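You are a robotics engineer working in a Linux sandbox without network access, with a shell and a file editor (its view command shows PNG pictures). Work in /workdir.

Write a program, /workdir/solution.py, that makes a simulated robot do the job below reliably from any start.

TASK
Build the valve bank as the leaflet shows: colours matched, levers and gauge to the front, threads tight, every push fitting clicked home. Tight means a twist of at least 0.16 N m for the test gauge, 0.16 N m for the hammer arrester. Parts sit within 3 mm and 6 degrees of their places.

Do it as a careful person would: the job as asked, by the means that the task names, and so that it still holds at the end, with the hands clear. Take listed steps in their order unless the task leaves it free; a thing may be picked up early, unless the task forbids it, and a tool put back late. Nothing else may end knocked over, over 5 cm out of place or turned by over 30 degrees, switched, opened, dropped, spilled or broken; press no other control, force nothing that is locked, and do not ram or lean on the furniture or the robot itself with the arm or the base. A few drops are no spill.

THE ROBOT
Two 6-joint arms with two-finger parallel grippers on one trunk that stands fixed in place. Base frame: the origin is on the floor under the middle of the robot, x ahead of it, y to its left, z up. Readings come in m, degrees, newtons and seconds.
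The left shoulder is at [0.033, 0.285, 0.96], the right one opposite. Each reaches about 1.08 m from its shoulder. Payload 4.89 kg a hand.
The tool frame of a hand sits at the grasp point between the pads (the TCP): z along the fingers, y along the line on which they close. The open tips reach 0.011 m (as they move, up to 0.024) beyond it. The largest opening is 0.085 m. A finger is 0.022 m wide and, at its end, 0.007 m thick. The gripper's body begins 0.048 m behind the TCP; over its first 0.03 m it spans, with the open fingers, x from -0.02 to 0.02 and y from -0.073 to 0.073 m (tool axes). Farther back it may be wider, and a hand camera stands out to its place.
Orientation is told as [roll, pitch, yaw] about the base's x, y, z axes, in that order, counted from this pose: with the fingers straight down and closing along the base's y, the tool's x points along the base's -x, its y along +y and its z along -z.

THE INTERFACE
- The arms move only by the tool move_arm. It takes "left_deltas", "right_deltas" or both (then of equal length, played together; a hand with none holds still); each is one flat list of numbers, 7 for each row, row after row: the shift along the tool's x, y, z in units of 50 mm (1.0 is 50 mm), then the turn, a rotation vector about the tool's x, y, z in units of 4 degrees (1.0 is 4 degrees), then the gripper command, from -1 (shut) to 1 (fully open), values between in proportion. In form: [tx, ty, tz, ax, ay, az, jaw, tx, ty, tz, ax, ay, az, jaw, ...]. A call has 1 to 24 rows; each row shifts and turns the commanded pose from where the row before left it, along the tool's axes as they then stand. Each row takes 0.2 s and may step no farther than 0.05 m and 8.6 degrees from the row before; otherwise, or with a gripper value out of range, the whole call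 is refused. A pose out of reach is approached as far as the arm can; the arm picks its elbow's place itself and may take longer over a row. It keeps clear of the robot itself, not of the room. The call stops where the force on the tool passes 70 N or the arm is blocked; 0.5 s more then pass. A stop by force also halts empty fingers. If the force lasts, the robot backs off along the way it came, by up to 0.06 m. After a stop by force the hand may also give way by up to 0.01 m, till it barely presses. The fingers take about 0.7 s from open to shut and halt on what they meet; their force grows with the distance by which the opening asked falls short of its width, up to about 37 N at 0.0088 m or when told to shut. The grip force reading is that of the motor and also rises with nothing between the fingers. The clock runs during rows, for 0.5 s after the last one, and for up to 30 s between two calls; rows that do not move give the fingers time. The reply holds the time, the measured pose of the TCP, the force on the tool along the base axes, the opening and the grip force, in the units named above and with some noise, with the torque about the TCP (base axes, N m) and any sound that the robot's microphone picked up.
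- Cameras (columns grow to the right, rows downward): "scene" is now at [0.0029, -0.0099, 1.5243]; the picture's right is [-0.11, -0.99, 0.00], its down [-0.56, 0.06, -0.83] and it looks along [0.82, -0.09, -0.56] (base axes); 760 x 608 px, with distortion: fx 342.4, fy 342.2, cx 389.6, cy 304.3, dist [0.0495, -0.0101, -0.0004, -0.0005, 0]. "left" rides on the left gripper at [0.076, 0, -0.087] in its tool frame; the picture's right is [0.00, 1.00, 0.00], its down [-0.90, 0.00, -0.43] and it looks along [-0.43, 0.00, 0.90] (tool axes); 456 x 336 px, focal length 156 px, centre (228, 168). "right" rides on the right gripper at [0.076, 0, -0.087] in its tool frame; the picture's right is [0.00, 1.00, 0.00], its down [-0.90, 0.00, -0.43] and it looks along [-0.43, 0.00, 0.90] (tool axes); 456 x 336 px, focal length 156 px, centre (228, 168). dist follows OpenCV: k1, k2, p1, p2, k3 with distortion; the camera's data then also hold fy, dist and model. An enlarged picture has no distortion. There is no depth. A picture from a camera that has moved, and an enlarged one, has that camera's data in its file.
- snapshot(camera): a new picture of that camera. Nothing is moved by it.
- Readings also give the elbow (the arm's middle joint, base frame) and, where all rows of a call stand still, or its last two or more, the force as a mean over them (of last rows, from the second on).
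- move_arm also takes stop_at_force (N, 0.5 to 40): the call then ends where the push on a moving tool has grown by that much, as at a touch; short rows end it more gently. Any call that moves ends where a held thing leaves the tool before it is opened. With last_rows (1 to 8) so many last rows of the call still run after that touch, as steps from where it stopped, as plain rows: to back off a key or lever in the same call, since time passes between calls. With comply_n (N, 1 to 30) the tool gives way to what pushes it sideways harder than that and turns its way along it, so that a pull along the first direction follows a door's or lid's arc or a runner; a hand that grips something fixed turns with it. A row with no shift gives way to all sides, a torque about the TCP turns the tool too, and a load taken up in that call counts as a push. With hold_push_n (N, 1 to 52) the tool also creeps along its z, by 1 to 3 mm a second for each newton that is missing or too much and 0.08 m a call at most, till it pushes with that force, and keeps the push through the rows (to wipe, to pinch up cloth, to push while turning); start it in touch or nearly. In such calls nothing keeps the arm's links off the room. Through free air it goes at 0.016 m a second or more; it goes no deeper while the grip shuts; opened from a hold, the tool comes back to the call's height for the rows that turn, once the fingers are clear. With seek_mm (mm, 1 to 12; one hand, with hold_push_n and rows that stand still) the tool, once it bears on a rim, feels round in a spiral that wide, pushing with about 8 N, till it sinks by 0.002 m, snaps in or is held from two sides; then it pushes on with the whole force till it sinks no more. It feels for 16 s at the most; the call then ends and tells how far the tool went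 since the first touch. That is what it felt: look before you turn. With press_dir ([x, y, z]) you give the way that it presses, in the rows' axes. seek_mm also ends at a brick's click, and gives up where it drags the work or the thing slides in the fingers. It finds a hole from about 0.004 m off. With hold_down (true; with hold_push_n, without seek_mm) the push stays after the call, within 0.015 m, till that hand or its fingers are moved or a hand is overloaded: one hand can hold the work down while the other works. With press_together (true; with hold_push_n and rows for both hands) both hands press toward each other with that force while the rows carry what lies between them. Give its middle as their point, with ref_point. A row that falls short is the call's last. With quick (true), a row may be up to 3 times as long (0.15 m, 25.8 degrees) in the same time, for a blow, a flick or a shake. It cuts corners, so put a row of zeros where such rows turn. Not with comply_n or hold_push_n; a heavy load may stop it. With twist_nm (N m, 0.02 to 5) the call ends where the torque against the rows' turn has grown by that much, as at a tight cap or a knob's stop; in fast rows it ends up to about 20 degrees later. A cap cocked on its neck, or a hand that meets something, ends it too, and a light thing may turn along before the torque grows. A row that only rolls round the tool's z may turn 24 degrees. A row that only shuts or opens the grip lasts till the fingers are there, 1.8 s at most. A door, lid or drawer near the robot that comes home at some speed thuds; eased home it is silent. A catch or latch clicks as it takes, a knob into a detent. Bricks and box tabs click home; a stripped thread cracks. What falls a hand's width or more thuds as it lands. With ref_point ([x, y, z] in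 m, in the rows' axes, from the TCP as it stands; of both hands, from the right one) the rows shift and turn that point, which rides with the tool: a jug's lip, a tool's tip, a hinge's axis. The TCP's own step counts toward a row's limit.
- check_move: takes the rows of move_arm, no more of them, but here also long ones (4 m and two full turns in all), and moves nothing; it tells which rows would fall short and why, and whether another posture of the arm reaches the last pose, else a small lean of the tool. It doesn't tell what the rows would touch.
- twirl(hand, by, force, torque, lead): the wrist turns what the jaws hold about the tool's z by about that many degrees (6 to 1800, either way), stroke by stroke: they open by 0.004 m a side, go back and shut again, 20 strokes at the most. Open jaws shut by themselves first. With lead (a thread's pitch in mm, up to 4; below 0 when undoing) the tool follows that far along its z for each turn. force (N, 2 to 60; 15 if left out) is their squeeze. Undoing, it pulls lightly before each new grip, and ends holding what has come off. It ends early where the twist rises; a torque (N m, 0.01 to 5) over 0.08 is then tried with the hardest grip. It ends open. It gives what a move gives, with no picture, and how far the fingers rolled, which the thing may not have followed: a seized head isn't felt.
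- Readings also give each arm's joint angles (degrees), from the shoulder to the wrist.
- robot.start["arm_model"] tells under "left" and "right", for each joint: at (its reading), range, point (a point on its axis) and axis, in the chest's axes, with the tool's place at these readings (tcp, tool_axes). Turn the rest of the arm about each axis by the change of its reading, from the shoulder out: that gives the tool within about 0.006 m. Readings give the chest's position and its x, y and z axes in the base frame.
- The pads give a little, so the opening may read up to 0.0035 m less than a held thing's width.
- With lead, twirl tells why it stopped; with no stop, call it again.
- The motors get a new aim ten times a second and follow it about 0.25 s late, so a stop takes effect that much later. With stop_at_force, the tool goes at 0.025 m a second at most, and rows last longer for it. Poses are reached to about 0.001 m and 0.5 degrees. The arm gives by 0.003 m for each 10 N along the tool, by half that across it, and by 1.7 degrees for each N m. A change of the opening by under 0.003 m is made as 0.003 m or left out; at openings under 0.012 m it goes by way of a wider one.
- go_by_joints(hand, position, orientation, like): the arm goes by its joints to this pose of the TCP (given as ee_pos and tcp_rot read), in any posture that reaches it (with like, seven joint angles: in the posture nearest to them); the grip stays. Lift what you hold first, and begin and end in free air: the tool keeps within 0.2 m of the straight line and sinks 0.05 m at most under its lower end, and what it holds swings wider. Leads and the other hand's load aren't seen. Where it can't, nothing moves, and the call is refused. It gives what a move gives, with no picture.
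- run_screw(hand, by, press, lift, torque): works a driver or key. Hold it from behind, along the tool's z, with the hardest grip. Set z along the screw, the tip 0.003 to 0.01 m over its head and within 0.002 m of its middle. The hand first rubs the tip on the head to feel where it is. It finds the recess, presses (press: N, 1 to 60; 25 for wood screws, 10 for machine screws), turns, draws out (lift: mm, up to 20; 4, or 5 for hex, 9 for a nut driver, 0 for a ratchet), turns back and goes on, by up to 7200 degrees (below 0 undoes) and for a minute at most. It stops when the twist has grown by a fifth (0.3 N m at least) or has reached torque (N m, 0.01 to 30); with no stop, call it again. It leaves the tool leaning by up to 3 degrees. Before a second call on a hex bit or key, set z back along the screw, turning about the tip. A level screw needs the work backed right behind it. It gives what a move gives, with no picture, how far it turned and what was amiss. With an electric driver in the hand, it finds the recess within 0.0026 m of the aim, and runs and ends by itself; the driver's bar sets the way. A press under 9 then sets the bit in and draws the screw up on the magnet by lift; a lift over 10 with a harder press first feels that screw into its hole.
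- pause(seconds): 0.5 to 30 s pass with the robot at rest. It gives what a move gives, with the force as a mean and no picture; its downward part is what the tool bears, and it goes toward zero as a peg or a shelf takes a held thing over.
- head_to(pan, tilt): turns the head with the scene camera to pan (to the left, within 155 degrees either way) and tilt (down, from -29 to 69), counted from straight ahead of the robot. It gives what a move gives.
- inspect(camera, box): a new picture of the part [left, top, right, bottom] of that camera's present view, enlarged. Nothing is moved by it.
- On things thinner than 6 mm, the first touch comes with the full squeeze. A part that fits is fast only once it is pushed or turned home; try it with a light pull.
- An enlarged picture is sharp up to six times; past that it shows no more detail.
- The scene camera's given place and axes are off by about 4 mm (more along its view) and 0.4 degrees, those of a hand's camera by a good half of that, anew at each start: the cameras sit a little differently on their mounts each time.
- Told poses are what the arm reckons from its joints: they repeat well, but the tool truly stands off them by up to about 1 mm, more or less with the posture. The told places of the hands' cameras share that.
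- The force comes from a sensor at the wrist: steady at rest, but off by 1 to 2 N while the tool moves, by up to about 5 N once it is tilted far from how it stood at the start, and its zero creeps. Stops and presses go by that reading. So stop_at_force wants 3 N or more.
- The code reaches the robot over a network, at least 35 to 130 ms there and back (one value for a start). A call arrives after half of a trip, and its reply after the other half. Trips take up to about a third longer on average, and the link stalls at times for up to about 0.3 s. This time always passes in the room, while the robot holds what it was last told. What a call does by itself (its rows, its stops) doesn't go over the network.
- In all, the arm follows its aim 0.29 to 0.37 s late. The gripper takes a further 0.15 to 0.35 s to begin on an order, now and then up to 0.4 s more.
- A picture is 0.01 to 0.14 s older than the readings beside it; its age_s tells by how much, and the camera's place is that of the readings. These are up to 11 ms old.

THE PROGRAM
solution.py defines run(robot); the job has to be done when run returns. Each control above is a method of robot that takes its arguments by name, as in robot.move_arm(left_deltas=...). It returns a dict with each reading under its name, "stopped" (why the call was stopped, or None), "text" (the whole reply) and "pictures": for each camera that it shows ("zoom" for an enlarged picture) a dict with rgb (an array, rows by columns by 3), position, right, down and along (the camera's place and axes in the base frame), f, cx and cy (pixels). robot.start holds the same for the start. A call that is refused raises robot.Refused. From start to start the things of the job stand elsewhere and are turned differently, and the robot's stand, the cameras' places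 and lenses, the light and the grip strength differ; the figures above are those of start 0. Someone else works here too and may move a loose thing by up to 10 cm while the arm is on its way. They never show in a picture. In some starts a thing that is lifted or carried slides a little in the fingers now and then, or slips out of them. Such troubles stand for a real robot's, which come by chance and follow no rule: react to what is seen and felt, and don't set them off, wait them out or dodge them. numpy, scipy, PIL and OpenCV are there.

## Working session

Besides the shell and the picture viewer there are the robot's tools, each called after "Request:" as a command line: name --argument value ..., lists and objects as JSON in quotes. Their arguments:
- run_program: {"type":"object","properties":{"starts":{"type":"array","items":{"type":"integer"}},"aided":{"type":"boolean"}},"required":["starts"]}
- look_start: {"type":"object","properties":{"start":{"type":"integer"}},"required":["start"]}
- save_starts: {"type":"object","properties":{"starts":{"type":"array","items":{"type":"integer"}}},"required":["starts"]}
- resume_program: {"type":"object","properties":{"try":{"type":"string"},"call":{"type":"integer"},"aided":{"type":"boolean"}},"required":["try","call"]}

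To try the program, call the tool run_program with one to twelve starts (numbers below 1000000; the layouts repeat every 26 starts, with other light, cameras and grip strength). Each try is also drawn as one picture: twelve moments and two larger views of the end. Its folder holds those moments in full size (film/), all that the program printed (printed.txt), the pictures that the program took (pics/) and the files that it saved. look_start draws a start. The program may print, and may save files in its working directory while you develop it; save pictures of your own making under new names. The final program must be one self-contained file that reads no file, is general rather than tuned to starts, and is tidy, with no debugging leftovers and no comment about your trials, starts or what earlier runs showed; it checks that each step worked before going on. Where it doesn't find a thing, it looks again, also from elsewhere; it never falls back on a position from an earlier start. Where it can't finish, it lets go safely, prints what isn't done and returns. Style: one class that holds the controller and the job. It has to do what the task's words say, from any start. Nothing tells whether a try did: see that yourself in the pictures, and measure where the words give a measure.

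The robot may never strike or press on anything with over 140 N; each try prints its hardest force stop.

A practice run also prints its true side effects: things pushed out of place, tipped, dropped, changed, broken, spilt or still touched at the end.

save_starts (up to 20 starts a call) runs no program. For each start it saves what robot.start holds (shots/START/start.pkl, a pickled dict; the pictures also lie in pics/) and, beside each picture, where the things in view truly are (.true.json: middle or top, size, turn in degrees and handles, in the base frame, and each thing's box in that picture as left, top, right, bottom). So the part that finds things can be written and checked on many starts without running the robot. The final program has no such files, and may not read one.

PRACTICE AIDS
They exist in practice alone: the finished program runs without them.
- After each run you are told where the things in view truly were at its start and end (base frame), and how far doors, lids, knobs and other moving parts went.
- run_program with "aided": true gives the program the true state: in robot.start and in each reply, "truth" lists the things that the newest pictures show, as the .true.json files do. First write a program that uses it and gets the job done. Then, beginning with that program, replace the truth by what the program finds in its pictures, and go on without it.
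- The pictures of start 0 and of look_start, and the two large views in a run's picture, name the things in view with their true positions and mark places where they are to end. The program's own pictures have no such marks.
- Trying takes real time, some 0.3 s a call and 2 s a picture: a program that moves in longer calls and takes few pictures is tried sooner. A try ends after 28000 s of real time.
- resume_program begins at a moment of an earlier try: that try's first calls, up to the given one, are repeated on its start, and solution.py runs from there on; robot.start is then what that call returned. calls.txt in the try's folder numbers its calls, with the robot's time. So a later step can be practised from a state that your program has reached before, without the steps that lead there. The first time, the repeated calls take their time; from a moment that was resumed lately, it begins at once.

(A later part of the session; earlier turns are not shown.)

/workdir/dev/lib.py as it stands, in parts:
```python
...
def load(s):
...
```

View /workdir/start0/pics/000_scene.png

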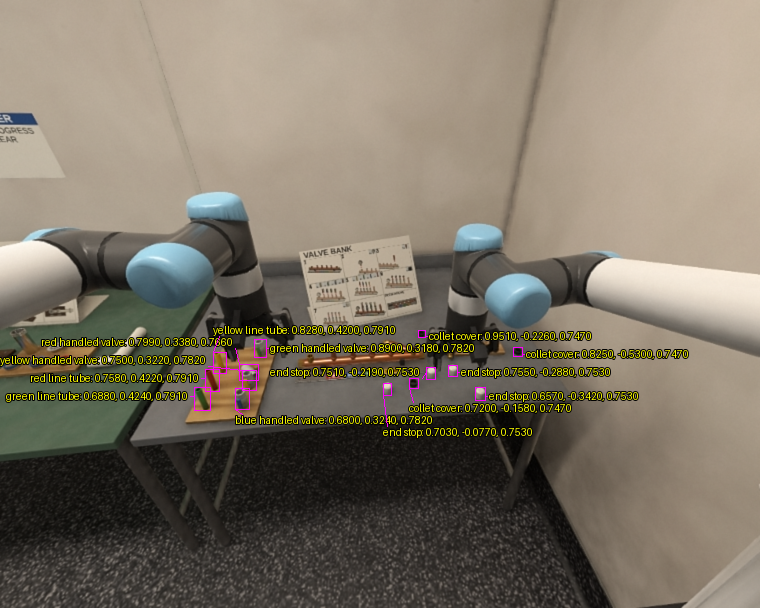

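```bash
cd /workdir/runs && ls | head -30 | tr '\n' ' '; for d in 00[3-9]_start0 01[0-5]_start0; do echo; echo "== $d $(wc -l < $d/printed.txt)"; done | tr '\n' ' '; grep -h -n "snap" 0*_start0/printed.txt | cut -c1-200 | head -20
```

```text
002_start1 003_start1 005_start0 006_start0 007_start0 008_start0 009_start0 010_start0 011_start0 012_start0 013_start0 014_start0 014_start1 014_start2 015_start0 015_start1 016_start2 017_start10 017_start11 017_start3 017_start4 017_start5 017_start52 017_start53 017_start54 017_start6 017_start7 017_start8 017_start9 018_start38  == 005_start0 27  == 006_start0 67  == 007_start0 0  == 008_start0 35  == 009_start0 33  == 010_start0 26  == 011_start0 46  == 012_start0 16  == 013_start0 51  == 014_start0 1  == 015_start0 0 9:   >> ['heard: snap'] ['heard']
30:   >> ['heard: snap'] ['heard']
```

```bash
cd /workdir/runs && for d in 006 008 009 010; do echo "== $d"; cut -c1-190 ${d}_start0/printed.txt | sed 's/  */ /g'; done
```

```text
== 006
clock: 19.3
left_ee_pos: [0.5493, 0.1599, 1.0508]
left_tcp_rot: [-16.7, -58.4, -70.8]
left_force: [1.5, 0.5, 1.4]
left_moment: [0.1, 0.08, -0.14]
left_gripper_width: 0.0851
left_finger_force: 0.1
left_joint angles: [-9.9, 4.3, 0.0, 113.5, 101.1, 31.6, -99.4]
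left_elbow: [0.0919, 0.4191, 1.3839]
right_ee_pos: [0.5497, -0.1006, 0.9514]
right_tcp_rot: [-0.1, -0.2, 0.1]
right_force: [0.0, -0.2, 0.0]
right_moment: [0.02, 0.01, 0.01]
right_gripper_width: 0.0851
right_finger_force: 0.0
right_joint angles: [19.9, 16.1, 0.0, 100.4, 116.7, 90.1, 19.8]
right_elbow: [0.169, -0.373, 1.368]
left joints allow a turn about the tool's z of: [70.0, -270.0]
chest position: [-0.0, -0.0001, 0.96]
chest axes: [[1.0, 0.0, 0.0], [0.0, 1.0, 0.0], [0.0, 0.0, 1.0]]
head pan, tilt: [-6.3, 34.2]
clock: 24.4
left_ee_pos: [0.5493, 0.1599, 1.0506]
left_tcp_rot: [-16.8, -58.4, -70.7]
left_force: [1.3, 0.6, 1.2]
left_mean force: [1.42, 0.65, 1.04]
left_moment: [0.07, 0.07, -0.11]
left_gripper_width: 0.0851
left_finger_force: 0.1
left_joint angles: [-9.9, 4.3, 0.0, 113.5, 101.0, 31.6, -99.5]
left_elbow: [0.0931, 0.419, 1.384]
right_ee_pos: [0.5498, -0.1004, 0.9504]
right_tcp_rot: [0.1, 0.1, 89.9]
right_force: [-0.1, -0.1, 0.0]
right_mean force: [0.05, 0.01, 0.1]
right_moment: [0.01, 0.0, 0.0]
right_gripper_width: 0.03
right_finger_force: 0.1
right_joint angles: [19.9, 16.3, 0.0, 100.3, 116.5, 90.0, -70.0]
right_elbow: [0.1701, -0.3729, 1.368]
right joints allow a turn about the tool's z of: [240.0, -100.0]
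chest position: [-0.0, -0.0001, 0.96]
chest axes: [[1.0, 0.0, 0.0], [0.0, 1.0, 0.0], [0.0, 0.0, 1.0]]
head pan, tilt: [-6.3, 34.2]
clock: 26.1
left_ee_pos: [0.5493, 0.1599, 1.0506]
left_tcp_rot: [-16.8, -58.4, -70.7]
left_force: [1.5, 0.5, 1.2]
left_mean force: [1.44, 0.61, 1.04]
left_moment: [0.07, 0.08, -0.13]
left_gripper_width: 0.0851
left_finger_force: 0.1
left_joint angles: [-9.9, 4.3, 0.0, 113.5, 101.0, 31.6, -99.5]
left_elbow: [0.0931, 0.419, 1.384]
right_ee_pos: [0.5498, -0.1004, 0.9504]
right_tcp_rot: [0.1, 0.1, 89.9]
right_force: [0.0, 0.0, 0.0]
right_mean force: [0.04, -0.03, 0.09]
right_moment: [-0.01, 0.01, 0.01]
right_gripper_width: 0.0
right_finger_force: 28.4
right_joint angles: [19.9, 16.3, 0.0, 100.3, 116.5, 90.0, -70.0]
right_elbow: [0.1701, -0.3729, 1.368]
right joints allow a turn about the tool's z of: [240.0, -100.0]
chest position: [-0.0, -0.0001, 0.96]
chest axes: [[1.0, 0.0, 0.0], [0.0, 1.0, 0.0], [0.0, 0.0, 1.0]]
head pan, tilt: [-6.3, 34.2]
== 008
arrive t=4.7 l p=[0.6856, 0.3243, 0.8993] rot=[-0.2, 0.4, -2.0] F=[0.3, -0.5, 0.1] M=[0.06, 0.02, 0.0] w=0.0851 g=0.1 
-5.589069499100925 [-3.6, 25.6, 0.0, 95.3, 120.5, 89.9, -5.5]
still t=5.8 l p=[0.6855, 0.3242, 0.8994] rot=[-0.1, 0.2, -1.9] F=[-0.3, 0.1, 0.5] M=[-0.01, -0.05, 0.0] w=0.0851 g=0.0 
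still t=7.0 l p=[0.6855, 0.3242, 0.8994] rot=[-0.1, 0.2, -1.9] F=[0.0, 0.2, 0.3] M=[-0.04, -0.01, 0.01] w=0.0851 g=0.1 
still t=8.2 l p=[0.6856, 0.3242, 0.8994] rot=[-0.1, 0.2, -1.9] F=[0.3, 0.1, 0.3] M=[-0.02, 0.04, 0.01] w=0.0851 g=0.0 
still t=9.3 l p=[0.6855, 0.3242, 0.8994] rot=[-0.1, 0.2, -1.9] F=[0.5, -0.1, 0.3] M=[0.01, 0.06, 0.01] w=0.0851 g=0.1 
+0.3mm x t=10.3 l p=[0.6856, 0.3242, 0.8994] rot=[-0.1, 0.2, -1.9] F=[-0.1, 0.1, 0.5] M=[-0.03, -0.02, 0.0] w=0.0851 g=0.0 
+0.3mm x t=11.2 l p=[0.6844, 0.3242, 0.8994] rot=[-0.1, 0.2, -1.9] F=[0.3, -0.1, 0.2] M=[0.02, 0.05, 0.0] w=0.0851 g=0.0 
+0.3mm x t=12.2 l p=[0.6843, 0.3242, 0.8994] rot=[-0.1, 0.2, -1.9] F=[0.1, 0.1, 0.1] M=[-0.02, 0.01, 0.0] w=0.0851 g=0.1 
down t=15.5 l p=[0.6856, 0.3242, 0.8102] rot=[-0.2, -0.1, -1.9] F=[0.2, -0.2, -0.1] M=[0.0, 0.03, 0.01] w=0.0451 g=0.0 
fine t=19.7 l p=[0.6857, 0.3239, 0.8095] rot=[0.0, 0.3, -2.3] F=[0.8, -0.6, 0.1] M=[0.08, 0.12, 0.0] w=0.0451 g=0.1 
grip t=21.4 l p=[0.6857, 0.324, 0.8095] rot=[0.0, 0.3, -2.3] F=[0.7, -0.8, 0.2] M=[0.12, 0.09, -0.02] w=0.0266 g=37.0 
grip t=22.8 l p=[0.6857, 0.324, 0.8095] rot=[0.0, 0.3, -2.3] F=[0.6, -0.8, 0.3] M=[0.11, 0.07, 0.0] w=0.0266 g=36.7 
lift t=23.9 l p=[0.6857, 0.3241, 0.813] rot=[0.0, 0.3, -2.3] F=[0.2, 0.5, -0.6] M=[-0.07, 0.01, 0.0] w=0.0266 g=36.9 
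lift t=25.1 l p=[0.6856, 0.324, 0.8181] rot=[0.0, 0.3, -2.3] F=[0.5, 0.1, 0.2] M=[-0.02, 0.06, 0.0] w=0.0266 g=36.6 
lift t=26.2 l p=[0.6859, 0.324, 0.8217] rot=[0.0, 0.3, -2.3] F=[0.2, -0.2, -0.5] M=[0.02, 0.04, 0.0] w=0.0266 g=36.7 
lift t=27.4 l p=[0.6857, 0.324, 0.8254] rot=[0.0, 0.3, -2.3] F=[0.1, -0.4, -0.4] M=[0.04, 0.0, -0.01] w=0.0266 g=36.7 
lift t=29.1 l p=[0.6852, 0.3241, 0.9254] rot=[0.0, 0.4, -2.3] F=[-0.3, -0.2, -0.2] M=[0.02, -0.05, -0.01] w=0.0266 g=36.3 
over t=36.2 l p=[0.8197, 0.0201, 0.8722] rot=[-0.4, 0.2, 0.1] F=[0.4, -0.1, -0.3] M=[0.01, 0.06, 0.01] w=0.0266 g=36.9 
push t=38.8 l p=[0.8194, 0.0202, 0.8694] rot=[-0.4, 0.2, 0.1] F=[0.4, -0.4, 0.3] M=[0.05, 0.05, 0.02] w=0.0266 g=36.8 
push t=41.1 l p=[0.8196, 0.0202, 0.8665] rot=[-0.4, 0.2, 0.1] F=[-0.2, -0.3, -0.2] M=[0.03, -0.03, 0.03] w=0.0266 g=37.3 
push t=43.4 l p=[0.8198, 0.0202, 0.8634] rot=[-0.3, 0.2, 0.1] F=[0.6, 1.2, 0.3] M=[0.01, 0.01, 0.01] w=0.0266 g=36.6 
push t=45.7 l p=[0.8196, 0.0203, 0.8621] rot=[-0.3, 0.2, 0.1] F=[-0.6, 0.9, 4.5] M=[0.03, -0.06, 0.0] w=0.0266 g=36.7 
push t=48.0 l p=[0.8197, 0.0204, 0.861] rot=[-0.3, 0.2, 0.1] F=[-0.2, 1.1, 6.6] M=[0.02, 0.11, 0.01] w=0.0266 g=37.2 
push t=50.4 l p=[0.8199, 0.0203, 0.8563] rot=[-0.3, 0.2, 0.1] F=[-0.4, 0.4, 5.1] M=[0.09, 0.03, 0.02] w=0.0266 g=36.4 
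push t=52.7 l p=[0.8199, 0.0202, 0.8556] rot=[-0.3, 0.2, 0.1] F=[-1.4, 0.5, 9.5] M=[0.15, 0.04, 0.02] w=0.0266 g=36.5 
push t=55.0 l p=[0.82, 0.0203, 0.8547] rot=[-0.3, 0.2, 0.1] F=[-1.8, 0.8, 12.9] M=[0.17, 0.11, 0.01] w=0.0266 g=36.6 
push t=57.3 l p=[0.8202, 0.0204, 0.8542] rot=[-0.3, 0.1, 0.1] F=[-2.0, 1.0, 16.7] M=[0.2, 0.18, 0.0] w=0.0266 g=37.0 
push t=59.6 l p=[0.8206, 0.0203, 0.8498] rot=[-0.3, 0.1, 0.1] F=[-1.2, 1.0, 14.3] M=[0.16, 0.07, 0.02] w=0.0266 g=36.8 
push t=62.0 l p=[0.8205, 0.0203, 0.8498] rot=[-0.3, -0.1, 0.1] F=[-0.5, 0.5, 18.3] M=[0.24, 0.04, 0.02] w=0.0266 g=37.3 
push t=64.3 l p=[0.8205, 0.0202, 0.8498] rot=[-0.3, -0.2, 0.1] F=[-2.2, 1.2, 23.3] M=[0.25, 0.0, 0.02] w=0.0266 g=37.1 
push t=66.6 l p=[0.8205, 0.0202, 0.8498] rot=[-0.2, -0.3, 0.1] F=[-3.4, 1.8, 28.5] M=[0.29, 0.07, 0.01] w=0.0266 g=37.3 
push t=69.0 l p=[0.8205, 0.0202, 0.8498] rot=[-0.3, -0.3, 0.1] F=[-4.6, 2.3, 33.7] M=[0.32, 0.13, 0.02] w=0.0266 g=36.4 
open t=71.4 l p=[0.8205, 0.0202, 0.8498] rot=[-0.2, -0.3, 0.1] F=[-0.2, -0.6, 0.2] M=[0.08, -0.04, 0.01] w=0.0451 g=0.1 
[{'name': 'blue handled valve', 'centre': [0.815, 0.02, 0.822], 'size': [0.027, 0.038, 0.056], 'yaw': -89.0, 'tilt': 0, 'foot_top_z': [0.794, 0.85]}]
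== 009
at tube t=81.3 l p=[0.8986, 0.4175, 0.8256] rot=[0.1, -0.2, 0.5] F=[-0.6, 0.0, 0.2] M=[0.0, -0.08, -0.01] w=0.0348 g=0.0 
grip t=82.9 l p=[0.8986, 0.4176, 0.8257] rot=[0.1, -0.3, 0.5] F=[-0.6, -0.1, 0.4] M=[0.01, -0.08, -0.01] w=0.0159 g=36.3 
lift t=84.6 l p=[0.8985, 0.4176, 0.8452] rot=[0.1, -0.3, 0.5] F=[0.1, 0.1, -0.2] M=[-0.03, 0.01, 0.01] w=0.0159 g=36.8 
over +1.5x t=90.8 l p=[0.8216, 0.02, 0.9268] rot=[0.3, 0.2, 0.0] F=[0.0, -0.4, 0.5] M=[0.05, 0.0, 0.02] w=0.0159 g=36.9 
 >> ["stopped in row 7 (left hand): the force on the tool changed by as much as was asked; the commanded pose now lies on the row's line, as far along as the tool got"] []
touch t=92.9 l p=[0.8216, 0.0201, 0.9049] rot=[0.3, 0.2, 0.0] F=[-0.1, -0.3, 1.0] M=[-0.01, -0.03, 0.01] w=0.0159 g=36.8 stopped in row 7 (left hand): the force on the tool changed 
push10 t=95.6 l p=[0.8218, 0.0199, 0.9047] rot=[0.2, 0.1, 0.0] F=[-1.2, 0.4, 9.2] M=[-0.01, 0.03, 0.01] w=0.0159 g=37.2 
push20 t=98.4 l p=[0.8218, 0.02, 0.9046] rot=[0.1, 0.0, 0.0] F=[-2.7, -0.5, 19.9] M=[-0.01, 0.08, 0.02] w=0.0159 g=37.0 
 >> ['heard: snap'] ['heard']
push30 t=101.2 l p=[0.8219, 0.0196, 0.9028] rot=[0.2, -0.5, 0.0] F=[-2.5, 1.4, 28.5] M=[0.09, 0.11, 0.03] w=0.0159 g=36.7 
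push45 t=103.9 l p=[0.8231, 0.0198, 0.8742] rot=[0.1, -0.5, 0.0] F=[-1.9, 2.0, 34.0] M=[0.07, 0.07, 0.04] w=0.0159 g=37.2 
after t=105.1 l p=[0.823, 0.0198, 0.8742] rot=[0.1, -0.6, 0.0] F=[-2.0, 2.0, 34.5] M=[0.08, 0.06, 0.03] w=0.0159 g=36.7 
open t=107.5 l p=[0.8232, 0.0198, 0.8743] rot=[0.1, -0.5, 0.0] F=[-0.5, 0.4, 0.5] M=[-0.06, -0.07, 0.01] w=0.0396 g=0.0 
at cover t=119.5 r p=[0.7211, -0.1579, 0.7688] rot=[0.3, -0.3, 0.3] F=[-0.5, -0.4, 0.7] M=[0.07, -0.06, 0.01] w=0.0451 g=0.0 
grip t=121.0 r p=[0.7211, -0.1579, 0.7685] rot=[0.3, -0.3, 0.3] F=[-0.4, -0.4, 0.6] M=[0.04, -0.06, 0.01] w=0.0248 g=37.0 
over +1.5x t=126.9 r p=[0.8215, 0.0197, 0.9398] rot=[0.0, 0.1, -0.3] F=[0.3, -0.8, 0.6] M=[0.12, 0.06, 0.01] w=0.0248 g=36.2 
 >> ["stopped in row 15 (right hand): the force on the tool changed by as much as was asked; the commanded pose now lies on the row's line, as far along as the tool got"] []
touch t=130.7 r p=[0.8217, 0.0206, 0.8787] rot=[0.0, 0.0, -0.3] F=[-0.2, -0.2, 1.0] M=[0.03, -0.03, 0.01] w=0.0248 g=36.6 stopped in row 15 (right hand): the force on the tool chang
push10 t=133.4 r p=[0.8216, 0.0207, 0.8786] rot=[0.0, -0.1, -0.3] F=[-1.8, -0.9, 9.6] M=[0.03, -0.03, 0.0] w=0.0248 g=36.9 
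push20 t=136.2 r p=[0.8216, 0.0207, 0.8786] rot=[0.0, -0.2, -0.3] F=[-3.2, -1.8, 19.8] M=[0.0, 0.05, 0.03] w=0.0248 g=36.7 
push30 t=138.9 r p=[0.8217, 0.0206, 0.8775] rot=[0.0, -0.4, -0.2] F=[-5.0, -3.2, 29.1] M=[0.01, 0.08, 0.06] w=0.0248 g=37.1 
push45 t=141.7 r p=[0.8226, 0.0206, 0.8723] rot=[0.0, -0.8, -0.2] F=[-5.6, -4.7, 45.2] M=[-0.07, 0.23, 0.05] w=0.0248 g=37.1 
open t=144.1 r p=[0.8226, 0.0202, 0.8723] rot=[0.0, -0.8, -0.3] F=[-0.3, -0.8, -0.2] M=[0.11, -0.02, 0.01] w=0.0448 g=0.1 
grip stop t=152.2 r p=[0.7022, -0.077, 0.772] rot=[0.1, 0.0, 0.1] F=[-0.4, -0.7, 1.1] M=[0.11, -0.04, 0.02] w=0.0248 g=36.7 
over +1.5x t=157.8 r p=[0.8214, 0.0199, 0.9448] rot=[-0.1, -0.2, -0.3] F=[0.0, -0.3, 0.1] M=[0.05, 0.02, 0.0] w=0.0248 g=37.5 
 >> ["stopped in row 7 (right hand): the force on the tool changed by as much as was asked; the commanded pose now lies on the row's line, as far along as the tool got"] []
touch t=160.0 r p=[0.8212, 0.0201, 0.9227] rot=[-0.1, -0.2, -0.3] F=[-0.5, -0.8, 1.5] M=[0.14, 0.04, 0.02] w=0.0248 g=36.7 stopped in row 7 (right hand): the force on the tool chang
push10 t=162.8 r p=[0.8214, 0.0203, 0.9224] rot=[0.0, -0.3, -0.3] F=[-1.0, -0.7, 9.2] M=[0.07, 0.1, 0.01] w=0.0248 g=36.3 
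push20 t=165.5 r p=[0.8215, 0.0205, 0.9218] rot=[0.0, -0.6, -0.3] F=[-1.7, -1.1, 20.0] M=[0.06, 0.1, 0.02] w=0.0248 g=36.7 
 >> ['heard: snap'] ['heard']
push30 t=168.3 r p=[0.8219, 0.0205, 0.9205] rot=[0.2, -1.1, -0.4] F=[-0.6, 0.1, 30.3] M=[0.01, 0.03, -0.05] w=0.0248 g=36.9 
push45 t=171.0 r p=[0.8228, 0.0208, 0.8885] rot=[0.3, -1.1, -0.5] F=[-1.8, -0.1, 31.7] M=[0.01, 0.04, -0.07] w=0.0244 g=36.0 
open t=173.4 r p=[0.823, 0.0209, 0.8886] rot=[0.3, -1.1, -0.5] F=[-0.3, -0.3, 0.3] M=[0.04, -0.01, 0.02] w=0.0448 g=0.0 
== 010
0.013999999999999985 0.01399999999999998 [[-0.9778 0.2094 -0.0046 0.8508]
 [ 0.194 0.8971 -0.397 -0.2949]
 [-0.079 -0.3891 -0.9178 0.7764]] 44.59696947166203
at gauge t=8.7 r p=[0.8515, -0.2959, 0.7763] rot=[-22.8, -4.5, -11.3] F=[-1.1, -1.3, -0.5] M=[0.1, -0.09, 0.12] w=0.0684 g=0.1 
grip t=11.0 r p=[0.8514, -0.2957, 0.7766] rot=[-23.0, -4.5, -11.3] F=[-1.8, -1.5, 0.1] M=[0.19, -0.15, 0.12] w=0.05 g=37.0 
lifted t=14.9 r p=[0.8505, -0.2958, 0.9462] rot=[-23.0, -4.5, -11.3] F=[-1.7, -1.1, -2.3] M=[0.02, -0.17, 0.12] w=0.05 g=36.4 
[-1.73, -1.22, -2.29]
(np.float64(2.9114136257660412), np.float64(31.89947690181144), np.float64(0.17531353273964934), np.float64(1.0343611045665337))
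[[-0.8196 -0.4509 0.3536 0.7 ]
 [-0.5672 0.5507 -0.6124 0. ]
 [ 0.0814 -0.7024 -0.7071 0.98 ]] [[ 0.3536 -0.8196 -0.4509 0.7162]
 [-0.6124 -0.5672 0.5507 -0.0241]
 [-0.7071 0.0814 -0.7024 0.975 ]]
before t=24.7 l p=[0.6712, 0.0494, 1.0367] rot=[-44.6, 4.6, 34.7] F=[0.3, 0.8, 1.5] M=[-0.02, 0.08, 0.0] w=0.0381 g=0.0 
 t=24.7 r p=[0.7158, -0.0242, 0.9741] rot=[6.6, -44.7, 120.0] F=[3.2, -0.5, 0.5] M=[-0.04, 0.22, 0.16] w=0.05 g=37.1 
in t=28.9 l p=[0.7002, -0.0002, 0.9801] rot=[-44.7, 4.7, 34.7] F=[0.4, 0.7, 0.8] M=[-0.07, 0.05, -0.01] w=0.0381 g=0.1 
[0.7 0. 0.98]
 t=28.9 r p=[0.7158, -0.0242, 0.9741] rot=[6.7, -44.7, 120.0] F=[2.5, -0.3, 0.1] M=[-0.02, 0.18, 0.13] w=0.05 g=36.3 
grip t=30.7 l p=[0.6997, 0.0002, 0.9797] rot=[-45.1, 4.9, 34.4] F=[-1.4, 2.0, 1.1] M=[0.03, 0.03, -0.15] w=0.0226 g=36.5 
 t=30.7 r p=[0.7161, -0.0246, 0.9746] rot=[6.9, -44.8, 120.0] F=[4.7, -1.3, 1.2] M=[-0.04, 0.32, 0.28] w=0.05 g=37.4 
alone t=34.1 l p=[0.7001, -0.0003, 0.9796] rot=[-45.0, 5.0, 34.6] F=[0.3, 1.0, 1.1] M=[-0.05, 0.08, -0.01] w=0.0218 g=37.0 
-170.18287940770153
over t=48.2 l p=[0.8199, 0.1525, 0.8735] rot=[0.0, -0.1, -180.0] F=[-0.1, 0.4, 1.3] M=[-0.07, -0.03, 0.02] w=0.0218 g=36.8 
 >> ["stopped in row 6 (left hand): the force on the tool changed by as much as was asked; the commanded pose now lies on the row's line, as far along as the tool got"] []
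touch t=50.2 l p=[0.8199, 0.1522, 0.862] rot=[0.1, -0.1, -180.0] F=[0.6, -0.3, 0.6] M=[-0.02, 0.1, 0.01] w=0.0218 g=36.6 stopped in row 6 (left hand): the force on the tool changed 
[0.82 0.1525 0.868 ]
```

```bash
cd /workdir/runs && for d in 011 012 013; do echo "== $d"; cut -c1-230 ${d}_start0/printed.txt | sed 's/  */ /g' | cut -c1-170; done
```

```text
== 011
159.70831784779298
 >> ["stopped in row 5 (left hand): the force on the tool changed by as much as was asked; the commanded pose now lies on the row's line, as far along as the tool got"] [
touch t=68.9 l p=[0.8201, 0.1521, 0.862] rot=[-0.3, 0.0, 149.8] F=[-0.8, 0.2, 1.2] M=[-0.04, -0.06, 0.0] w=0.0218 g=37.0 stopped in row 5 (left hand): the force on the to
30 [0.82, 0.1522, 0.8619] [-0.3, 0.0, 119.8] [-0.5, 0.1, 3.9] [0.03, 0.06, 0.05]
60 [0.8201, 0.1522, 0.8618] [-0.4, 0.1, 90.1] [-0.5, -0.2, 4.5] [0.09, 0.02, 0.05]
90 [0.8201, 0.1522, 0.8617] [-0.4, 0.0, 60.0] [0.1, 0.4, 3.5] [-0.15, 0.14, 0.06]
120 [0.8202, 0.1522, 0.8615] [-0.3, 0.0, 29.6] [-0.6, 0.5, 3.8] [-0.16, 0.08, 0.04]
150 [0.8201, 0.1519, 0.8614] [-0.3, -0.1, -0.1] [-0.3, 0.8, 3.5] [-0.22, 0.12, 0.04]
180 [0.8202, 0.1519, 0.8613] [-0.3, -0.1, -30.0] [-0.7, 1.5, 3.7] [-0.3, 0.09, 0.05]
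regrip t=90.3 l p=[0.8198, 0.152, 0.8594] rot=[-0.4, 0.0, 149.9] F=[-0.6, -1.7, 0.4] M=[-0.05, 0.1, -0.01] w=0.0218 g=37.0 
210 [0.8198, 0.152, 0.8592] [-0.4, 0.0, 120.1] [-1.6, -0.3, 3.8] [-0.02, -0.01, 0.06]
240 [0.8199, 0.152, 0.8591] [-0.4, -0.1, 90.1] [-0.6, -0.1, 3.3] [-0.22, 0.18, 0.05]
270 [0.8199, 0.152, 0.859] [-0.3, -0.3, 59.9] [-1.5, 0.5, 3.4] [-0.31, 0.05, 0.04]
300 [0.8199, 0.152, 0.8589] [-0.2, -0.3, 29.9] [-2.1, 0.5, 5.5] [-0.28, 0.07, 0.04]
330 [0.8199, 0.152, 0.8588] [-0.1, -0.4, 0.1] [-0.9, 0.4, 3.6] [-0.26, 0.16, 0.04]
360 [0.8199, 0.152, 0.8587] [-0.1, -0.4, -29.9] [-1.5, -0.2, 3.3] [-0.18, 0.05, 0.04]
regrip t=111.4 l p=[0.8201, 0.1522, 0.8587] rot=[0.2, -0.1, 149.8] F=[-0.3, 0.0, 0.3] M=[0.02, -0.05, 0.0] w=0.0218 g=36.8 
390 [0.82, 0.1521, 0.8586] [0.1, 0.0, 119.9] [-0.5, 0.2, 4.1] [-0.01, 0.08, 0.04]
420 [0.82, 0.1521, 0.8585] [0.1, 0.0, 89.7] [-0.4, 0.2, 4.1] [-0.02, 0.09, 0.04]
450 [0.8199, 0.1521, 0.8584] [0.1, 0.0, 59.9] [-1.1, -0.2, 4.1] [0.02, -0.01, 0.04]
480 [0.8199, 0.1522, 0.8582] [0.0, 0.0, 30.1] [-0.7, -0.2, 2.7] [0.0, -0.09, 0.04]
510 [0.8199, 0.1522, 0.8581] [0.0, -0.1, 0.1] [0.2, -0.2, 3.7] [0.04, 0.03, 0.04]
540 [0.8199, 0.1523, 0.858] [0.0, -0.1, -30.1] [0.2, -0.1, 3.0] [0.02, 0.01, 0.05]
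regrip t=132.4 l p=[0.8198, 0.1521, 0.8587] rot=[-0.1, 0.1, 149.7] F=[-0.1, -0.3, 0.2] M=[0.08, -0.02, -0.01] w=0.0218 g=36.8 
570 [0.8199, 0.1521, 0.8586] [-0.1, 0.2, 119.9] [-1.4, 0.6, 3.3] [0.0, -0.05, 0.04]
600 [0.82, 0.1522, 0.8585] [-0.1, 0.2, 89.9] [-1.2, 0.4, 4.5] [0.04, -0.04, 0.04]
630 [0.82, 0.1522, 0.8584] [-0.2, 0.2, 59.9] [-0.1, 0.0, 4.2] [0.09, 0.12, 0.04]
660 [0.82, 0.1521, 0.8583] [-0.3, 0.1, 29.8] [0.7, -0.2, 4.5] [0.13, 0.32, 0.04]
690 [0.82, 0.1521, 0.8581] [-0.3, 0.0, -0.1] [0.9, 0.3, 4.3] [0.04, 0.38, 0.04]
720 [0.8201, 0.1521, 0.8579] [-0.3, -0.1, -30.0] [0.3, 0.3, 4.0] [0.04, 0.27, 0.04]
regrip t=154.7 l p=[0.82, 0.152, 0.8565] rot=[-0.4, 0.3, 149.9] F=[-0.5, -1.6, 0.5] M=[0.07, 0.03, 0.0] w=0.0218 g=36.7 
750 [0.82, 0.152, 0.8564] [-0.4, 0.4, 119.7] [-0.8, -0.3, 4.0] [0.06, 0.05, 0.04]
780 [0.8199, 0.152, 0.8563] [-0.5, 0.3, 90.1] [-0.9, 0.5, 4.4] [-0.21, 0.09, 0.04]
810 [0.8199, 0.152, 0.8561] [-0.4, 0.2, 60.0] [-0.8, 0.1, 4.6] [-0.14, 0.1, 0.05]
840 [0.8198, 0.1521, 0.856] [-0.2, 0.0, 29.7] [0.9, 0.2, 4.3] [-0.15, 0.43, 0.04]
870 [0.8199, 0.1522, 0.8559] [-0.1, -0.1, 0.0] [-0.5, -0.4, 4.3] [0.1, 0.05, 0.04]
900 [0.8198, 0.1523, 0.8558] [-0.1, -0.2, -30.0] [0.3, 0.3, 4.3] [-0.01, 0.28, 0.05]
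regrip t=176.1 l p=[0.8201, 0.1519, 0.854] rot=[-0.4, 0.0, 150.0] F=[-1.0, -2.2, 0.5] M=[-0.04, 0.05, 0.01] w=0.0218 g=36.6 
930 [0.82, 0.1519, 0.8539] [-0.4, 0.0, 120.0] [-1.3, -0.7, 3.8] [0.01, 0.09, 0.07]
960 [0.82, 0.1519, 0.8537] [-0.3, 0.0, 89.8] [-1.0, -0.4, 3.4] [-0.18, 0.19, 0.04]
990 [0.8199, 0.1519, 0.8536] [-0.2, -0.1, 59.9] [-1.2, -0.4, 3.8] [-0.18, 0.15, 0.04]
1020 [0.8199, 0.1519, 0.8535] [-0.2, -0.2, 29.9] [-1.3, -0.1, 4.0] [-0.23, 0.12, 0.04]
1050 [0.8199, 0.152, 0.8534] [-0.2, -0.2, 0.1] [-1.3, -0.3, 3.7] [-0.16, 0.1, 0.05]
 >> ['stopped in row 4 (left hand): the torque grew by the amount asked; the commanded pose is now the measured one'] []
1080 [0.8199, 0.1521, 0.8533] [-0.2, -0.3, -16.0] [0.4, 0.1, 0.8] [-0.02, 0.08, -0.2]
end t=187.6 l p=[0.8199, 0.1521, 0.8533] rot=[-0.2, -0.3, -15.8] F=[0.3, 0.5, 0.3] M=[-0.03, 0.05, -0.2] w=0.0218 g=37.1 
== 012
start t=188.7 l p=[0.8199, 0.1523, 0.8533] rot=[-0.2, -0.3, -15.8] F=[0.2, 0.7, 0.3] M=[-0.05, 0.01, -0.18] w=0.0218 g=37.1 
3 [0.8199, 0.1523, 0.8533] [-0.2, -0.3, -17.9] [-0.1, -0.2, 0.3] [0.04, 0.0, 0.22] 0.0218 None
6 [0.8199, 0.1523, 0.8533] [-0.2, -0.3, -21.2] [0.6, -0.3, 0.2] [0.05, 0.07, 0.27] 0.0218 None
9 [0.8199, 0.1523, 0.8533] [-0.2, -0.3, -24.0] [-0.1, -0.6, -0.3] [0.09, -0.01, 0.28] 0.0218 None
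12 [0.8199, 0.1523, 0.8533] [-0.2, -0.3, -27.0] [0.5, -1.0, 0.3] [0.14, 0.08, 0.29] 0.0218 None
15 [0.8199, 0.1523, 0.8533] [-0.2, -0.3, -29.8] [0.1, 0.3, 0.6] [-0.06, 0.04, 0.29] 0.0218 None
18 [0.82, 0.1523, 0.8533] [-0.2, -0.3, -31.6] [0.1, -0.5, 0.2] [0.03, 0.03, 1.1] 0.0226 None
21 [0.82, 0.1523, 0.8532] [-0.1, -0.3, -34.0] [0.3, -1.1, 0.2] [0.06, 0.03, 1.33] 0.0233 None
24 [0.82, 0.1523, 0.8532] [-0.1, -0.3, -36.9] [0.5, -0.8, 0.6] [0.02, 0.08, 1.39] 0.0244 None
27 [0.8201, 0.1523, 0.8531] [-0.1, -0.3, -39.9] [0.7, -1.5, 0.0] [0.11, 0.1, 1.53] 0.0259 None
30 [0.8201, 0.1522, 0.853] [-0.1, -0.3, -42.7] [-0.4, -1.0, 0.6] [0.03, -0.04, 1.64] 0.0274 None
33 [0.8201, 0.1522, 0.8529] [-0.1, -0.3, -45.3] [-0.5, -1.3, 0.3] [0.04, -0.06, 1.78] 0.0285 None
36 [0.8202, 0.1522, 0.8528] [-0.1, -0.3, -48.2] [0.3, -1.3, 0.3] [0.05, 0.04, 1.92] 0.03 None
39 [0.8204, 0.152, 0.8525] [-0.1, -0.3, -50.9] [-0.7, -1.4, -0.1] [0.06, -0.06, 2.11] 0.0314 None
42 [0.8203, 0.152, 0.8524] [-0.1, -0.3, -53.5] [-0.1, -0.9, 0.0] [-0.01, 0.0, 2.3] 0.0329 None
45 [0.8205, 0.1519, 0.8523] [0.0, -0.3, -56.1] [0.0, -1.8, 0.4] [0.04, 0.03, 2.54] 0.0344 None
== 013
94.76280323536956
 >> ["stopped in row 5 (left hand): the force on the tool changed by as much as was asked; the commanded pose now lies on the row's line, as far along as the tool got"] [
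touch t=67.0 l p=[0.8201, 0.1522, 0.8622] rot=[0.0, 0.0, 84.9] F=[0.0, -0.2, 1.0] M=[0.01, 0.04, 0.01] w=0.0218 g=36.6 stopped in row 5 (left hand): the force on the tool
stroke t=69.6 l p=[0.8201, 0.1521, 0.8614] rot=[0.0, -0.2, -95.1] F=[-1.2, -2.3, 4.2] M=[0.08, -0.01, 0.05] w=0.0218 g=37.0 
regrip t=76.4 l p=[0.8201, 0.1525, 0.8598] rot=[0.3, 0.2, 84.9] F=[0.4, -0.3, 0.6] M=[-0.01, 0.02, 0.01] w=0.0218 g=36.3 
stroke t=78.9 l p=[0.82, 0.1519, 0.8589] rot=[0.1, 0.0, -95.3] F=[-1.0, -2.5, 3.5] M=[0.02, 0.02, 0.05] w=0.0218 g=37.1 
regrip t=85.6 l p=[0.8201, 0.1524, 0.8569] rot=[0.3, 0.1, 84.9] F=[0.3, -0.5, 0.3] M=[0.05, -0.02, 0.01] w=0.0218 g=36.9 
stroke t=88.2 l p=[0.8199, 0.1519, 0.8562] rot=[0.1, -0.1, -95.4] F=[-0.5, -2.1, 3.8] M=[0.01, 0.06, 0.04] w=0.0218 g=36.3 
regrip t=94.8 l p=[0.8202, 0.1526, 0.8546] rot=[0.3, 0.1, 84.6] F=[0.9, -0.3, 0.1] M=[0.05, 0.0, 0.01] w=0.0218 g=36.5 
stroke t=97.4 l p=[0.8201, 0.1515, 0.8539] rot=[0.0, -0.1, -95.2] F=[-2.1, -2.5, 3.3] M=[0.04, -0.16, 0.04] w=0.0218 g=37.3 
regrip t=104.2 l p=[0.8202, 0.1523, 0.8512] rot=[0.3, 0.1, 84.8] F=[0.7, -0.2, 0.3] M=[0.03, 0.02, 0.0] w=0.0218 g=36.5 
stroke t=106.8 l p=[0.8199, 0.1517, 0.8506] rot=[0.1, -0.1, -95.2] F=[-1.6, -1.8, 4.2] M=[-0.01, 0.03, 0.05] w=0.0218 g=37.2 
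regrip t=113.2 l p=[0.8202, 0.1527, 0.8494] rot=[0.3, 0.0, 84.8] F=[0.7, -0.4, 0.5] M=[0.08, 0.0, 0.0] w=0.0218 g=36.9 
stroke t=115.4 l p=[0.8204, 0.1516, 0.8487] rot=[0.1, -0.1, -55.4] F=[1.3, -2.1, 3.6] M=[-0.09, -0.15, 0.04] w=0.0218 g=36.3 
[0.8203, 0.1516, 0.8487] [0.1, -0.1, -57.3] [0.02, 0.03, 0.04] 0.0218 None
[0.8204, 0.1516, 0.8487] [0.0, -0.1, -59.3] [0.04, -0.19, 0.04] 0.0218 None
[0.8203, 0.1516, 0.8487] [0.0, -0.1, -61.2] [0.12, 0.08, 0.05] 0.0218 None
[0.8203, 0.1516, 0.8487] [0.0, -0.1, -63.2] [0.05, 0.04, 0.04] 0.0218 None
[0.8203, 0.1516, 0.8487] [0.0, -0.2, -65.6] [0.03, 0.12, 0.05] 0.0218 None
[0.8203, 0.1516, 0.8487] [0.0, -0.2, -67.5] [0.05, 0.15, 0.05] 0.0218 None
[0.8203, 0.1516, 0.8487] [0.0, -0.2, -69.1] [-0.03, 0.05, 0.06] 0.0218 None
[0.8202, 0.1516, 0.8486] [0.0, -0.2, -71.4] [0.05, 0.11, 0.09] 0.0218 None
[0.8202, 0.1516, 0.8486] [0.0, -0.2, -73.1] [0.04, 0.14, 0.13] 0.0218 None
[0.8202, 0.1516, 0.8486] [0.0, -0.2, -75.3] [0.08, 0.1, 0.15] 0.0218 None
[0.8202, 0.1516, 0.8486] [-0.1, -0.2, -77.4] [0.11, 0.05, 0.17] 0.0218 None
[0.8202, 0.1516, 0.8486] [-0.1, -0.2, -79.1] [0.1, 0.04, 0.17] 0.0218 None
[0.8201, 0.1516, 0.8486] [-0.1, -0.2, -81.2] [0.05, 0.11, 0.21] 0.0218 None
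[0.8201, 0.1516, 0.8486] [-0.1, -0.2, -83.1] [-0.07, 0.07, 0.23] 0.0218 None
[0.8201, 0.1516, 0.8486] [-0.1, -0.2, -85.0] [0.08, 0.13, 0.24] 0.0218 None
[0.8201, 0.1516, 0.8486] [-0.1, -0.2, -86.8] [0.03, 0.08, 0.25] 0.0218 None
[0.8201, 0.1516, 0.8486] [-0.1, -0.1, -88.7] [-0.01, 0.04, 0.29] 0.0218 None
[0.8201, 0.1515, 0.8485] [-0.1, -0.1, -90.9] [0.12, 0.11, 0.31] 0.0218 None
[0.82, 0.1515, 0.8485] [-0.1, -0.1, -92.9] [0.09, 0.08, 0.31] 0.0218 None
[0.82, 0.1515, 0.8485] [-0.1, -0.1, -94.9] [0.06, 0.14, 0.29] 0.0218 None
[0.82, 0.1516, 0.8485] [-0.1, -0.1, -96.0] [-0.01, -0.01, 0.81] 0.0218 None
[0.82, 0.1516, 0.8485] [-0.1, -0.1, -95.7] [-0.03, 0.06, -0.04] 0.0218 None
[0.82, 0.1516, 0.8485] [-0.1, -0.1, -93.9] [0.07, 0.08, -0.28] 0.0218 None
[0.82, 0.1516, 0.8485] [-0.1, -0.1, -92.2] [0.11, 0.07, -0.28] 0.0218 None
[0.8201, 0.1516, 0.8486] [-0.1, 0.0, -89.9] [0.02, 0.02, -0.29] 0.0218 None
[0.8201, 0.1516, 0.8486] [-0.1, 0.0, -88.2] [0.0, 0.07, -0.27] 0.0218 None
[0.8201, 0.1516, 0.8486] [-0.1, 0.0, -86.0] [0.0, 0.06, -0.22] 0.0218 None
[0.8201, 0.1516, 0.8486] [0.0, 0.1, -84.0] [0.05, 0.1, -0.23] 0.0218 None
[0.8201, 0.1516, 0.8486] [0.0, 0.1, -82.0] [-0.01, 0.08, -0.2] 0.0218 None
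[0.8201, 0.1516, 0.8486] [0.0, 0.1, -80.0] [-0.02, 0.03, -0.18] 0.0218 None
[0.8202, 0.1516, 0.8486] [0.0, 0.0, -78.0] [-0.01, 0.08, -0.16] 0.0218 None
[0.8202, 0.1516, 0.8486] [0.0, 0.0, -75.9] [0.07, 0.08, -0.15] 0.0218 None
[0.8202, 0.1516, 0.8486] [0.0, 0.0, -73.8] [0.03, 0.1, -0.11] 0.0218 None
[0.8202, 0.1516, 0.8486] [0.0, 0.0, -71.7] [-0.03, 0.17, -0.08] 0.0218 None
[0.8202, 0.1516, 0.8486] [0.0, 0.0, -69.7] [0.05, 0.09, -0.08] 0.0218 None
 >> ['stopped in row 16 (left hand): the torque grew by the amount asked; the commanded pose is now the measured one'] []
again t=167.8 l p=[0.82, 0.1518, 0.8485] rot=[0.0, 0.0, -96.0] F=[0.1, -0.7, 1.0] M=[0.12, 0.01, 0.01] w=0.0226 g=37.1 stopped in row 16 (left hand): the torque grew by t
```

```bash
cd /workdir/dev && grep -l "man.pkl','wb'" t*.py; cat $(grep -l "man.pkl','wb'" t*.py | tail -1); echo ------; cat t8.py; echo -----; cat mont.py; python3 -c "
import pickle
d=pickle.load(open('/workdir/data/sv/0.pkl','rb'))
print({k:v for k,v in d['wide'].items() if k!='rgb'}); print({k:v for k,v in d['cal'][0].items() if k not in('rgb','pose')}); print({k:v for k,v in d['tiles'][0].items() if k not in('rgb','pose')})"
```

```text
t5.py
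from lib import *
def manifold(P):
    along=shift(z=P['pz']*MM)@turn(X,-90)
    s=[solid('copper',-P['cap0'],P['cap0'],P['pr'],at=along,rims=(False,False)),
       block('steel',(-P['front'],P['back']),(-P['half'],P['half']),(0,P['pt']))]
    for i in range(4):
        at=shift(y=(1.5-i)*P['pitch']*MM)
        s+=[solid('copper',54,P['sz'],P['sr'],at=at,rims=(False,True)),mouth(P['sz'],P['sb'],at=at),solid('copper',40,P['kz'],P['kr'],at=at,rims=(False,False))]
        s+=[block('label',(-P['l0'],-P['l1']),(-P['lw'],P['lw']),(P['pt'],P['pt']+0.2),at=at)]
    for sg in (1,-1):
        at=shift(y=sg*P['port']*MM)
        s+=[solid('brass',44,P['qz'],P['qr'],at=at,rims=(False,True)),mouth(P['qz'],P['qb'],at=at)]
        s+=[block('black',(-P['cw'],P['cw']),(-P['ch'],P['ch']),(P['pt'],P['cz']),at=shift(y=sg*P['clip']*MM))]
        s+=[solid('brass',*sorted((sg*P['cap0'],sg*P['cap1'])),P['capr'],sides=6,at=along@turn(Z,30))]
    return shape(*s)
P=dict(pz=28.5,pr=13.9,cap0=181,cap1=199.5,capr=15.5,front=54.5,back=34.5,half=210,pt=3.5,pitch=60,sz=72,sr=7.5,sb=6,kz=50,kr=10,l0=50,l1=28,lw=26,port=162.3,qz=58,qr=11,qb=7.7,cw=19.4,ch=7.6,cz=30,clip=125)
if os.path.exists('../data/man.pkl'): P=pickle.load(open('../data/man.pkl','rb'))[0]
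keys=list(P); Ds=[load(s) for s in range(26)]; body=manifold(P); t0=time.time()
for s,D in enumerate(Ds):
    best=max((fit(body,shift(dx,dy)@D.rough@turn(Z,w),[D.scene],[20,20,.01,.01,.01,3],(8,6,4,3,2)) for dx in (-0.01,0,0.01) for dy in (0,) for w in (0,)),key=lambda r:r[1])[0]
    D.pose=shift(0.87 if s==25 else 0.82,round((best[1,3]+0.01)/0.05)*0.05-0.01,0.74)
    E=D.scene.told; D.cams['scene'].mount=inverse(E)@D.pose@inverse(best)@E
    D.pose,c=calibrate(body,D.pose,D.cal,(7,6,5,4,3,2,1.5))
    D.cams['scene'].mount=inverse(E)@D.pose@inverse(best)@E
    D.pose,D.c=calibrate(body,D.pose,[D.scene]+D.cal,(3,2,2,1.5,1,.8))
for it,reach in enumerate((1.5,1.5,1,1,0.8,0.8)):
    prep(manifold,P,keys); n=len(keys); H=np.eye(n)*0.3; g=np.zeros(n)
    for D in Ds:
        D.pose,D.c=calibrate(manifold.cache[0],D.pose,[D.scene]+D.cal,(reach,reach))
        cs=list(D.cams.values()); st=1/np.square(np.multiply([[50,50,.01,.002,.002,5]]+[c.play for c in cs],[MM]*3+[np.radians(1)]*3)).ravel()
        tot=np.concatenate([np.zeros(6)]+[[*c.mount[:3,3],*np.radians(rotation_between(np.eye(4),c.mount))] for c in cs])
        A=np.diag(np.r_[st,np.zeros(n)]); b=np.r_[-st*tot,np.zeros(n)]
        for v in [D.scene]+D.cal:
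            t,J=dims_terms(manifold,P,keys,D.pose,v,reach*MM); eye=eye_of(v)
            rows=np.zeros((len(J),24+n)); f=6+6*list(D.cams).index(v.cam)
            rows[:,:6]=np.hstack([t.slope,np.cross(t.points-D.pose[:3,3],t.slope)])
            rows[:,f:f+6]=-np.hstack([t.slope@eye[:3,:3],np.cross(t.points-eye[:3,3],t.slope)@eye[:3,:3]]); rows[:,24:]=J
            A+=rows.T*t.weight@rows; b+=rows.T@(t.weight*t.miss)
        K=np.linalg.solve(A[:24,:24],np.column_stack([A[:24,24:],b[:24]]))
        H+=A[24:,24:]-A[24:,:24]@K[:,:-1]; g+=b[24:]-A[24:,:24]@K[:,-1]
    for k,d in zip(keys,np.linalg.solve(H,g)): P[k]+=d
    print({k:round(float(v),2) for k,v in P.items()}) if it in (2,5) else 0
body=manifold(P)
for s,D in enumerate(Ds):
    D.pose,D.c=calibrate(body,D.pose,[D.scene]+D.cal,(1,.8,.8))
    print(s,D.pose[:2,3],'%.2f'%np.degrees(np.arctan2(D.pose[1,0],D.pose[0,0])),np.round(D.c,2),*[np.round(D.cams[k].mount[:3,3]/MM,1) for k in D.cams])
for k in D.cams:
    a=np.array([[*D.cams[k].mount[:3,3]/MM,*rotation_between(np.eye(4),D.cams[k].mount)] for D in Ds]); print(k,a.mean(0).round(2),a.std(0).round(2))
print(time.time()-t0)
pickle.dump((P,[(D.pose,{k:c.mount for k,c in D.cams.items()}) for D in Ds]),open('../data/man.pkl','wb'))
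D=Ds[3]; mont([draw(v,[(body,D.pose)],2) for v in D.cal[:3]]+[draw(D.scene,[(body,D.pose)],2,(D.pose[:3,3]+[0,0.1,0.03],0.13))],2,size=(760,560))
------
from lib import *
from multiprocessing import Pool
def regrey(v,pose):
    g=np.stack(np.meshgrid([-0.16,-0.13,-0.1,-0.08,0.09,0.11],np.arange(-0.45,0.2,0.01),[0]),-1).reshape(-1,3)
    uv=project(v,carry(pose,g)).round().astype(int); uv=uv[((uv>0)&(uv<v.size)).all(1)]; return v.tone[uv[:,1],uv[:,0]]
def one(s):
    D=loadc(s); t0=time.time(); v=D.scene
    area=Record(body=shape(block('x',(600,1100),(-700,700),(700,900))),pose=np.eye(4))
    m=search('manifold',MANIFOLD,[v],[],area); out=[m]; err=np.linalg.norm(m.pose[:3,3]-D.pose[:3,3]); m.pose=D.pose
    for c in D.cams: D.cams[c].grey=np.median(np.vstack([regrey(w,D.pose) for w in [v]+D.cal if w.cam==c]),0)
    v.paints={}
    area=Record(body=shape(block('x',(-205,380),(-600,580),(-1,200))),pose=D.pose)
    for n,b in (('rack',RACK),('holder',HOLDER),('leaflet',LEAFLET)): out.append(find_fixture(n,b,v,out,area))
    pickle.dump([(o.name,o.pose) for o in out],open(f'../data/fix{s}.pkl','wb'))
    T={t['name']:np.array(t['centre']) for t in D.truth}; a,b=T['green line tube'],T['blue line tube']; R=aimed((*((a+b)/2)[:2],0.74),Z,b-a)@shift(y=-0.05); E=inverse(R)@out[1].pose
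    print(s,(E[:2,3]*1000).round(1),rotation_between(np.eye(4),E)[2].round(1),'%.1f'%(err*1000),' '.join('%s %.2f %.2f'%(o.name[:3],o.trust,o.confirmed) for o in out),'%.1fs'%(time.time()-t0),flush=True)
    return draw(v,[(o.body,o.pose) for o in out])[:,250:-150]
with Pool(2) as p: ims=p.map(one,range(26))
mont(ims,3,size=(660,215))
-----
import cv2, numpy as np
def mont(ims,cols,path='/workdir/pics/m.png',size=None,labels=None,rgb=True):
    if size is None: size=(ims[0].shape[1],ims[0].shape[0])
    out=[]
    for i,im in enumerate(ims):
        if im.ndim==2: im=np.dstack([im]*3)
        im=cv2.resize(np.ascontiguousarray(im.astype(np.uint8)),size,interpolation=cv2.INTER_CUBIC if size[0]>im.shape[1] else cv2.INTER_AREA)
        if labels: cv2.putText(im,str(labels[i]),(4,16),0,0.55,(255,255,0),1,cv2.LINE_AA)
        out.append(im)
    while len(out)%cols: out.append(np.zeros_like(out[0]))
    m=np.vstack([np.hstack(out[i:i+cols]) for i in range(0,len(out),cols)])
    cv2.imwrite(path,m[:,:,::-1] if rgb else m)
{'position': array([-1.5000e-03, -0.0000e+00,  1.5124e+00]), 'right': array([-4.e-04, -1.e+00,  0.e+00]), 'down': array([-6.700e-01,  3.000e-04, -7.423e-01]), 'along': array([ 7.423e-01, -3.000e-04, -6.700e-01]), 'f': 349.0, 'cx': 389.6, 'cy': 304.3, 'fy': 348.8, 'dist': array([ 0.0495, -0.0101, -0.0004, -0.0005,  0.    ]), 'model': 'radial', 'age_s': 0.094}
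{'position': array([0.8531, 0.2103, 1.0191]), 'right': array([ 0.8643, -0.5029,  0.005 ]), 'down': array([-0.4565, -0.7802,  0.4277]), 'along': array([-0.2113, -0.372 , -0.9039]), 'f': 312.5, 'cx': 212.0, 'cy': 186.0, 'age_s': 0.102, 'cam': 'left'}
{'position': array([-1.5000e-03, -0.0000e+00,  1.5124e+00]), 'right': array([-4.e-04, -1.e+00,  0.e+00]), 'down': array([-6.700e-01,  3.000e-04, -7.423e-01]), 'along': array([ 7.423e-01, -3.000e-04, -6.700e-01]), 'f': 1473.9, 'cx': 967.9, 'cy': 291.8, 'age_s': 0.107}
```

```bash
cd /workdir && df -h . | tail -1; ls runs/013_start0 runs/013_start0/pics | head -30; head -5 runs/013_start0/calls.txt | cut -c1-200; python3 --version; python3 -c "
import pickle
d=pickle.load(open('/workdir/shots/0/start.pkl','rb')); print(list(d)); print({k:(v['rgb'].shape,[q for q in v]) for k,v in d['pictures'].items()})"
```

```text
/dev/vda        252G  2.9G   79G   4% /
runs/013_start0:
calls.txt
film
film.png
geo.pkl
pics
printed.txt
solution.py

runs/013_start0/pics:
119_scene.json
119_scene.png
120_zoom.json
120_zoom.png
1 1.2 s move_arm
2 3.9 s move_arm
3 8.7 s move_arm
4 8.8 s inspect
5 11.0 s move_arm
Python 3.13.15
['stopped', 'text', 'clock', 'left_ee_pos', 'left_tcp_rot', 'left_force', 'left_moment', 'left_gripper_width', 'left_finger_force', 'left_joint angles', 'left_elbow', 'right_ee_pos', 'right_tcp_rot', 'right_force', 'right_moment', 'right_gripper_width', 'right_finger_force', 'right_joint angles', 'right_elbow', 'chest position', 'chest axes', 'head pan, tilt', 'pictures', 'arm_model']
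{'scene': ((608, 760, 3), ['position', 'right', 'down', 'along', 'f', 'cx', 'cy', 'fy', 'dist', 'model', 'age_s', 'rgb']), 'right': ((336, 456, 3), ['position', 'right', 'down', 'along', 'f', 'cx', 'cy', 'age_s', 'rgb']), 'left': ((336, 456, 3), ['position', 'right', 'down', 'along', 'f', 'cx', 'cy', 'age_s', 'rgb'])}
```

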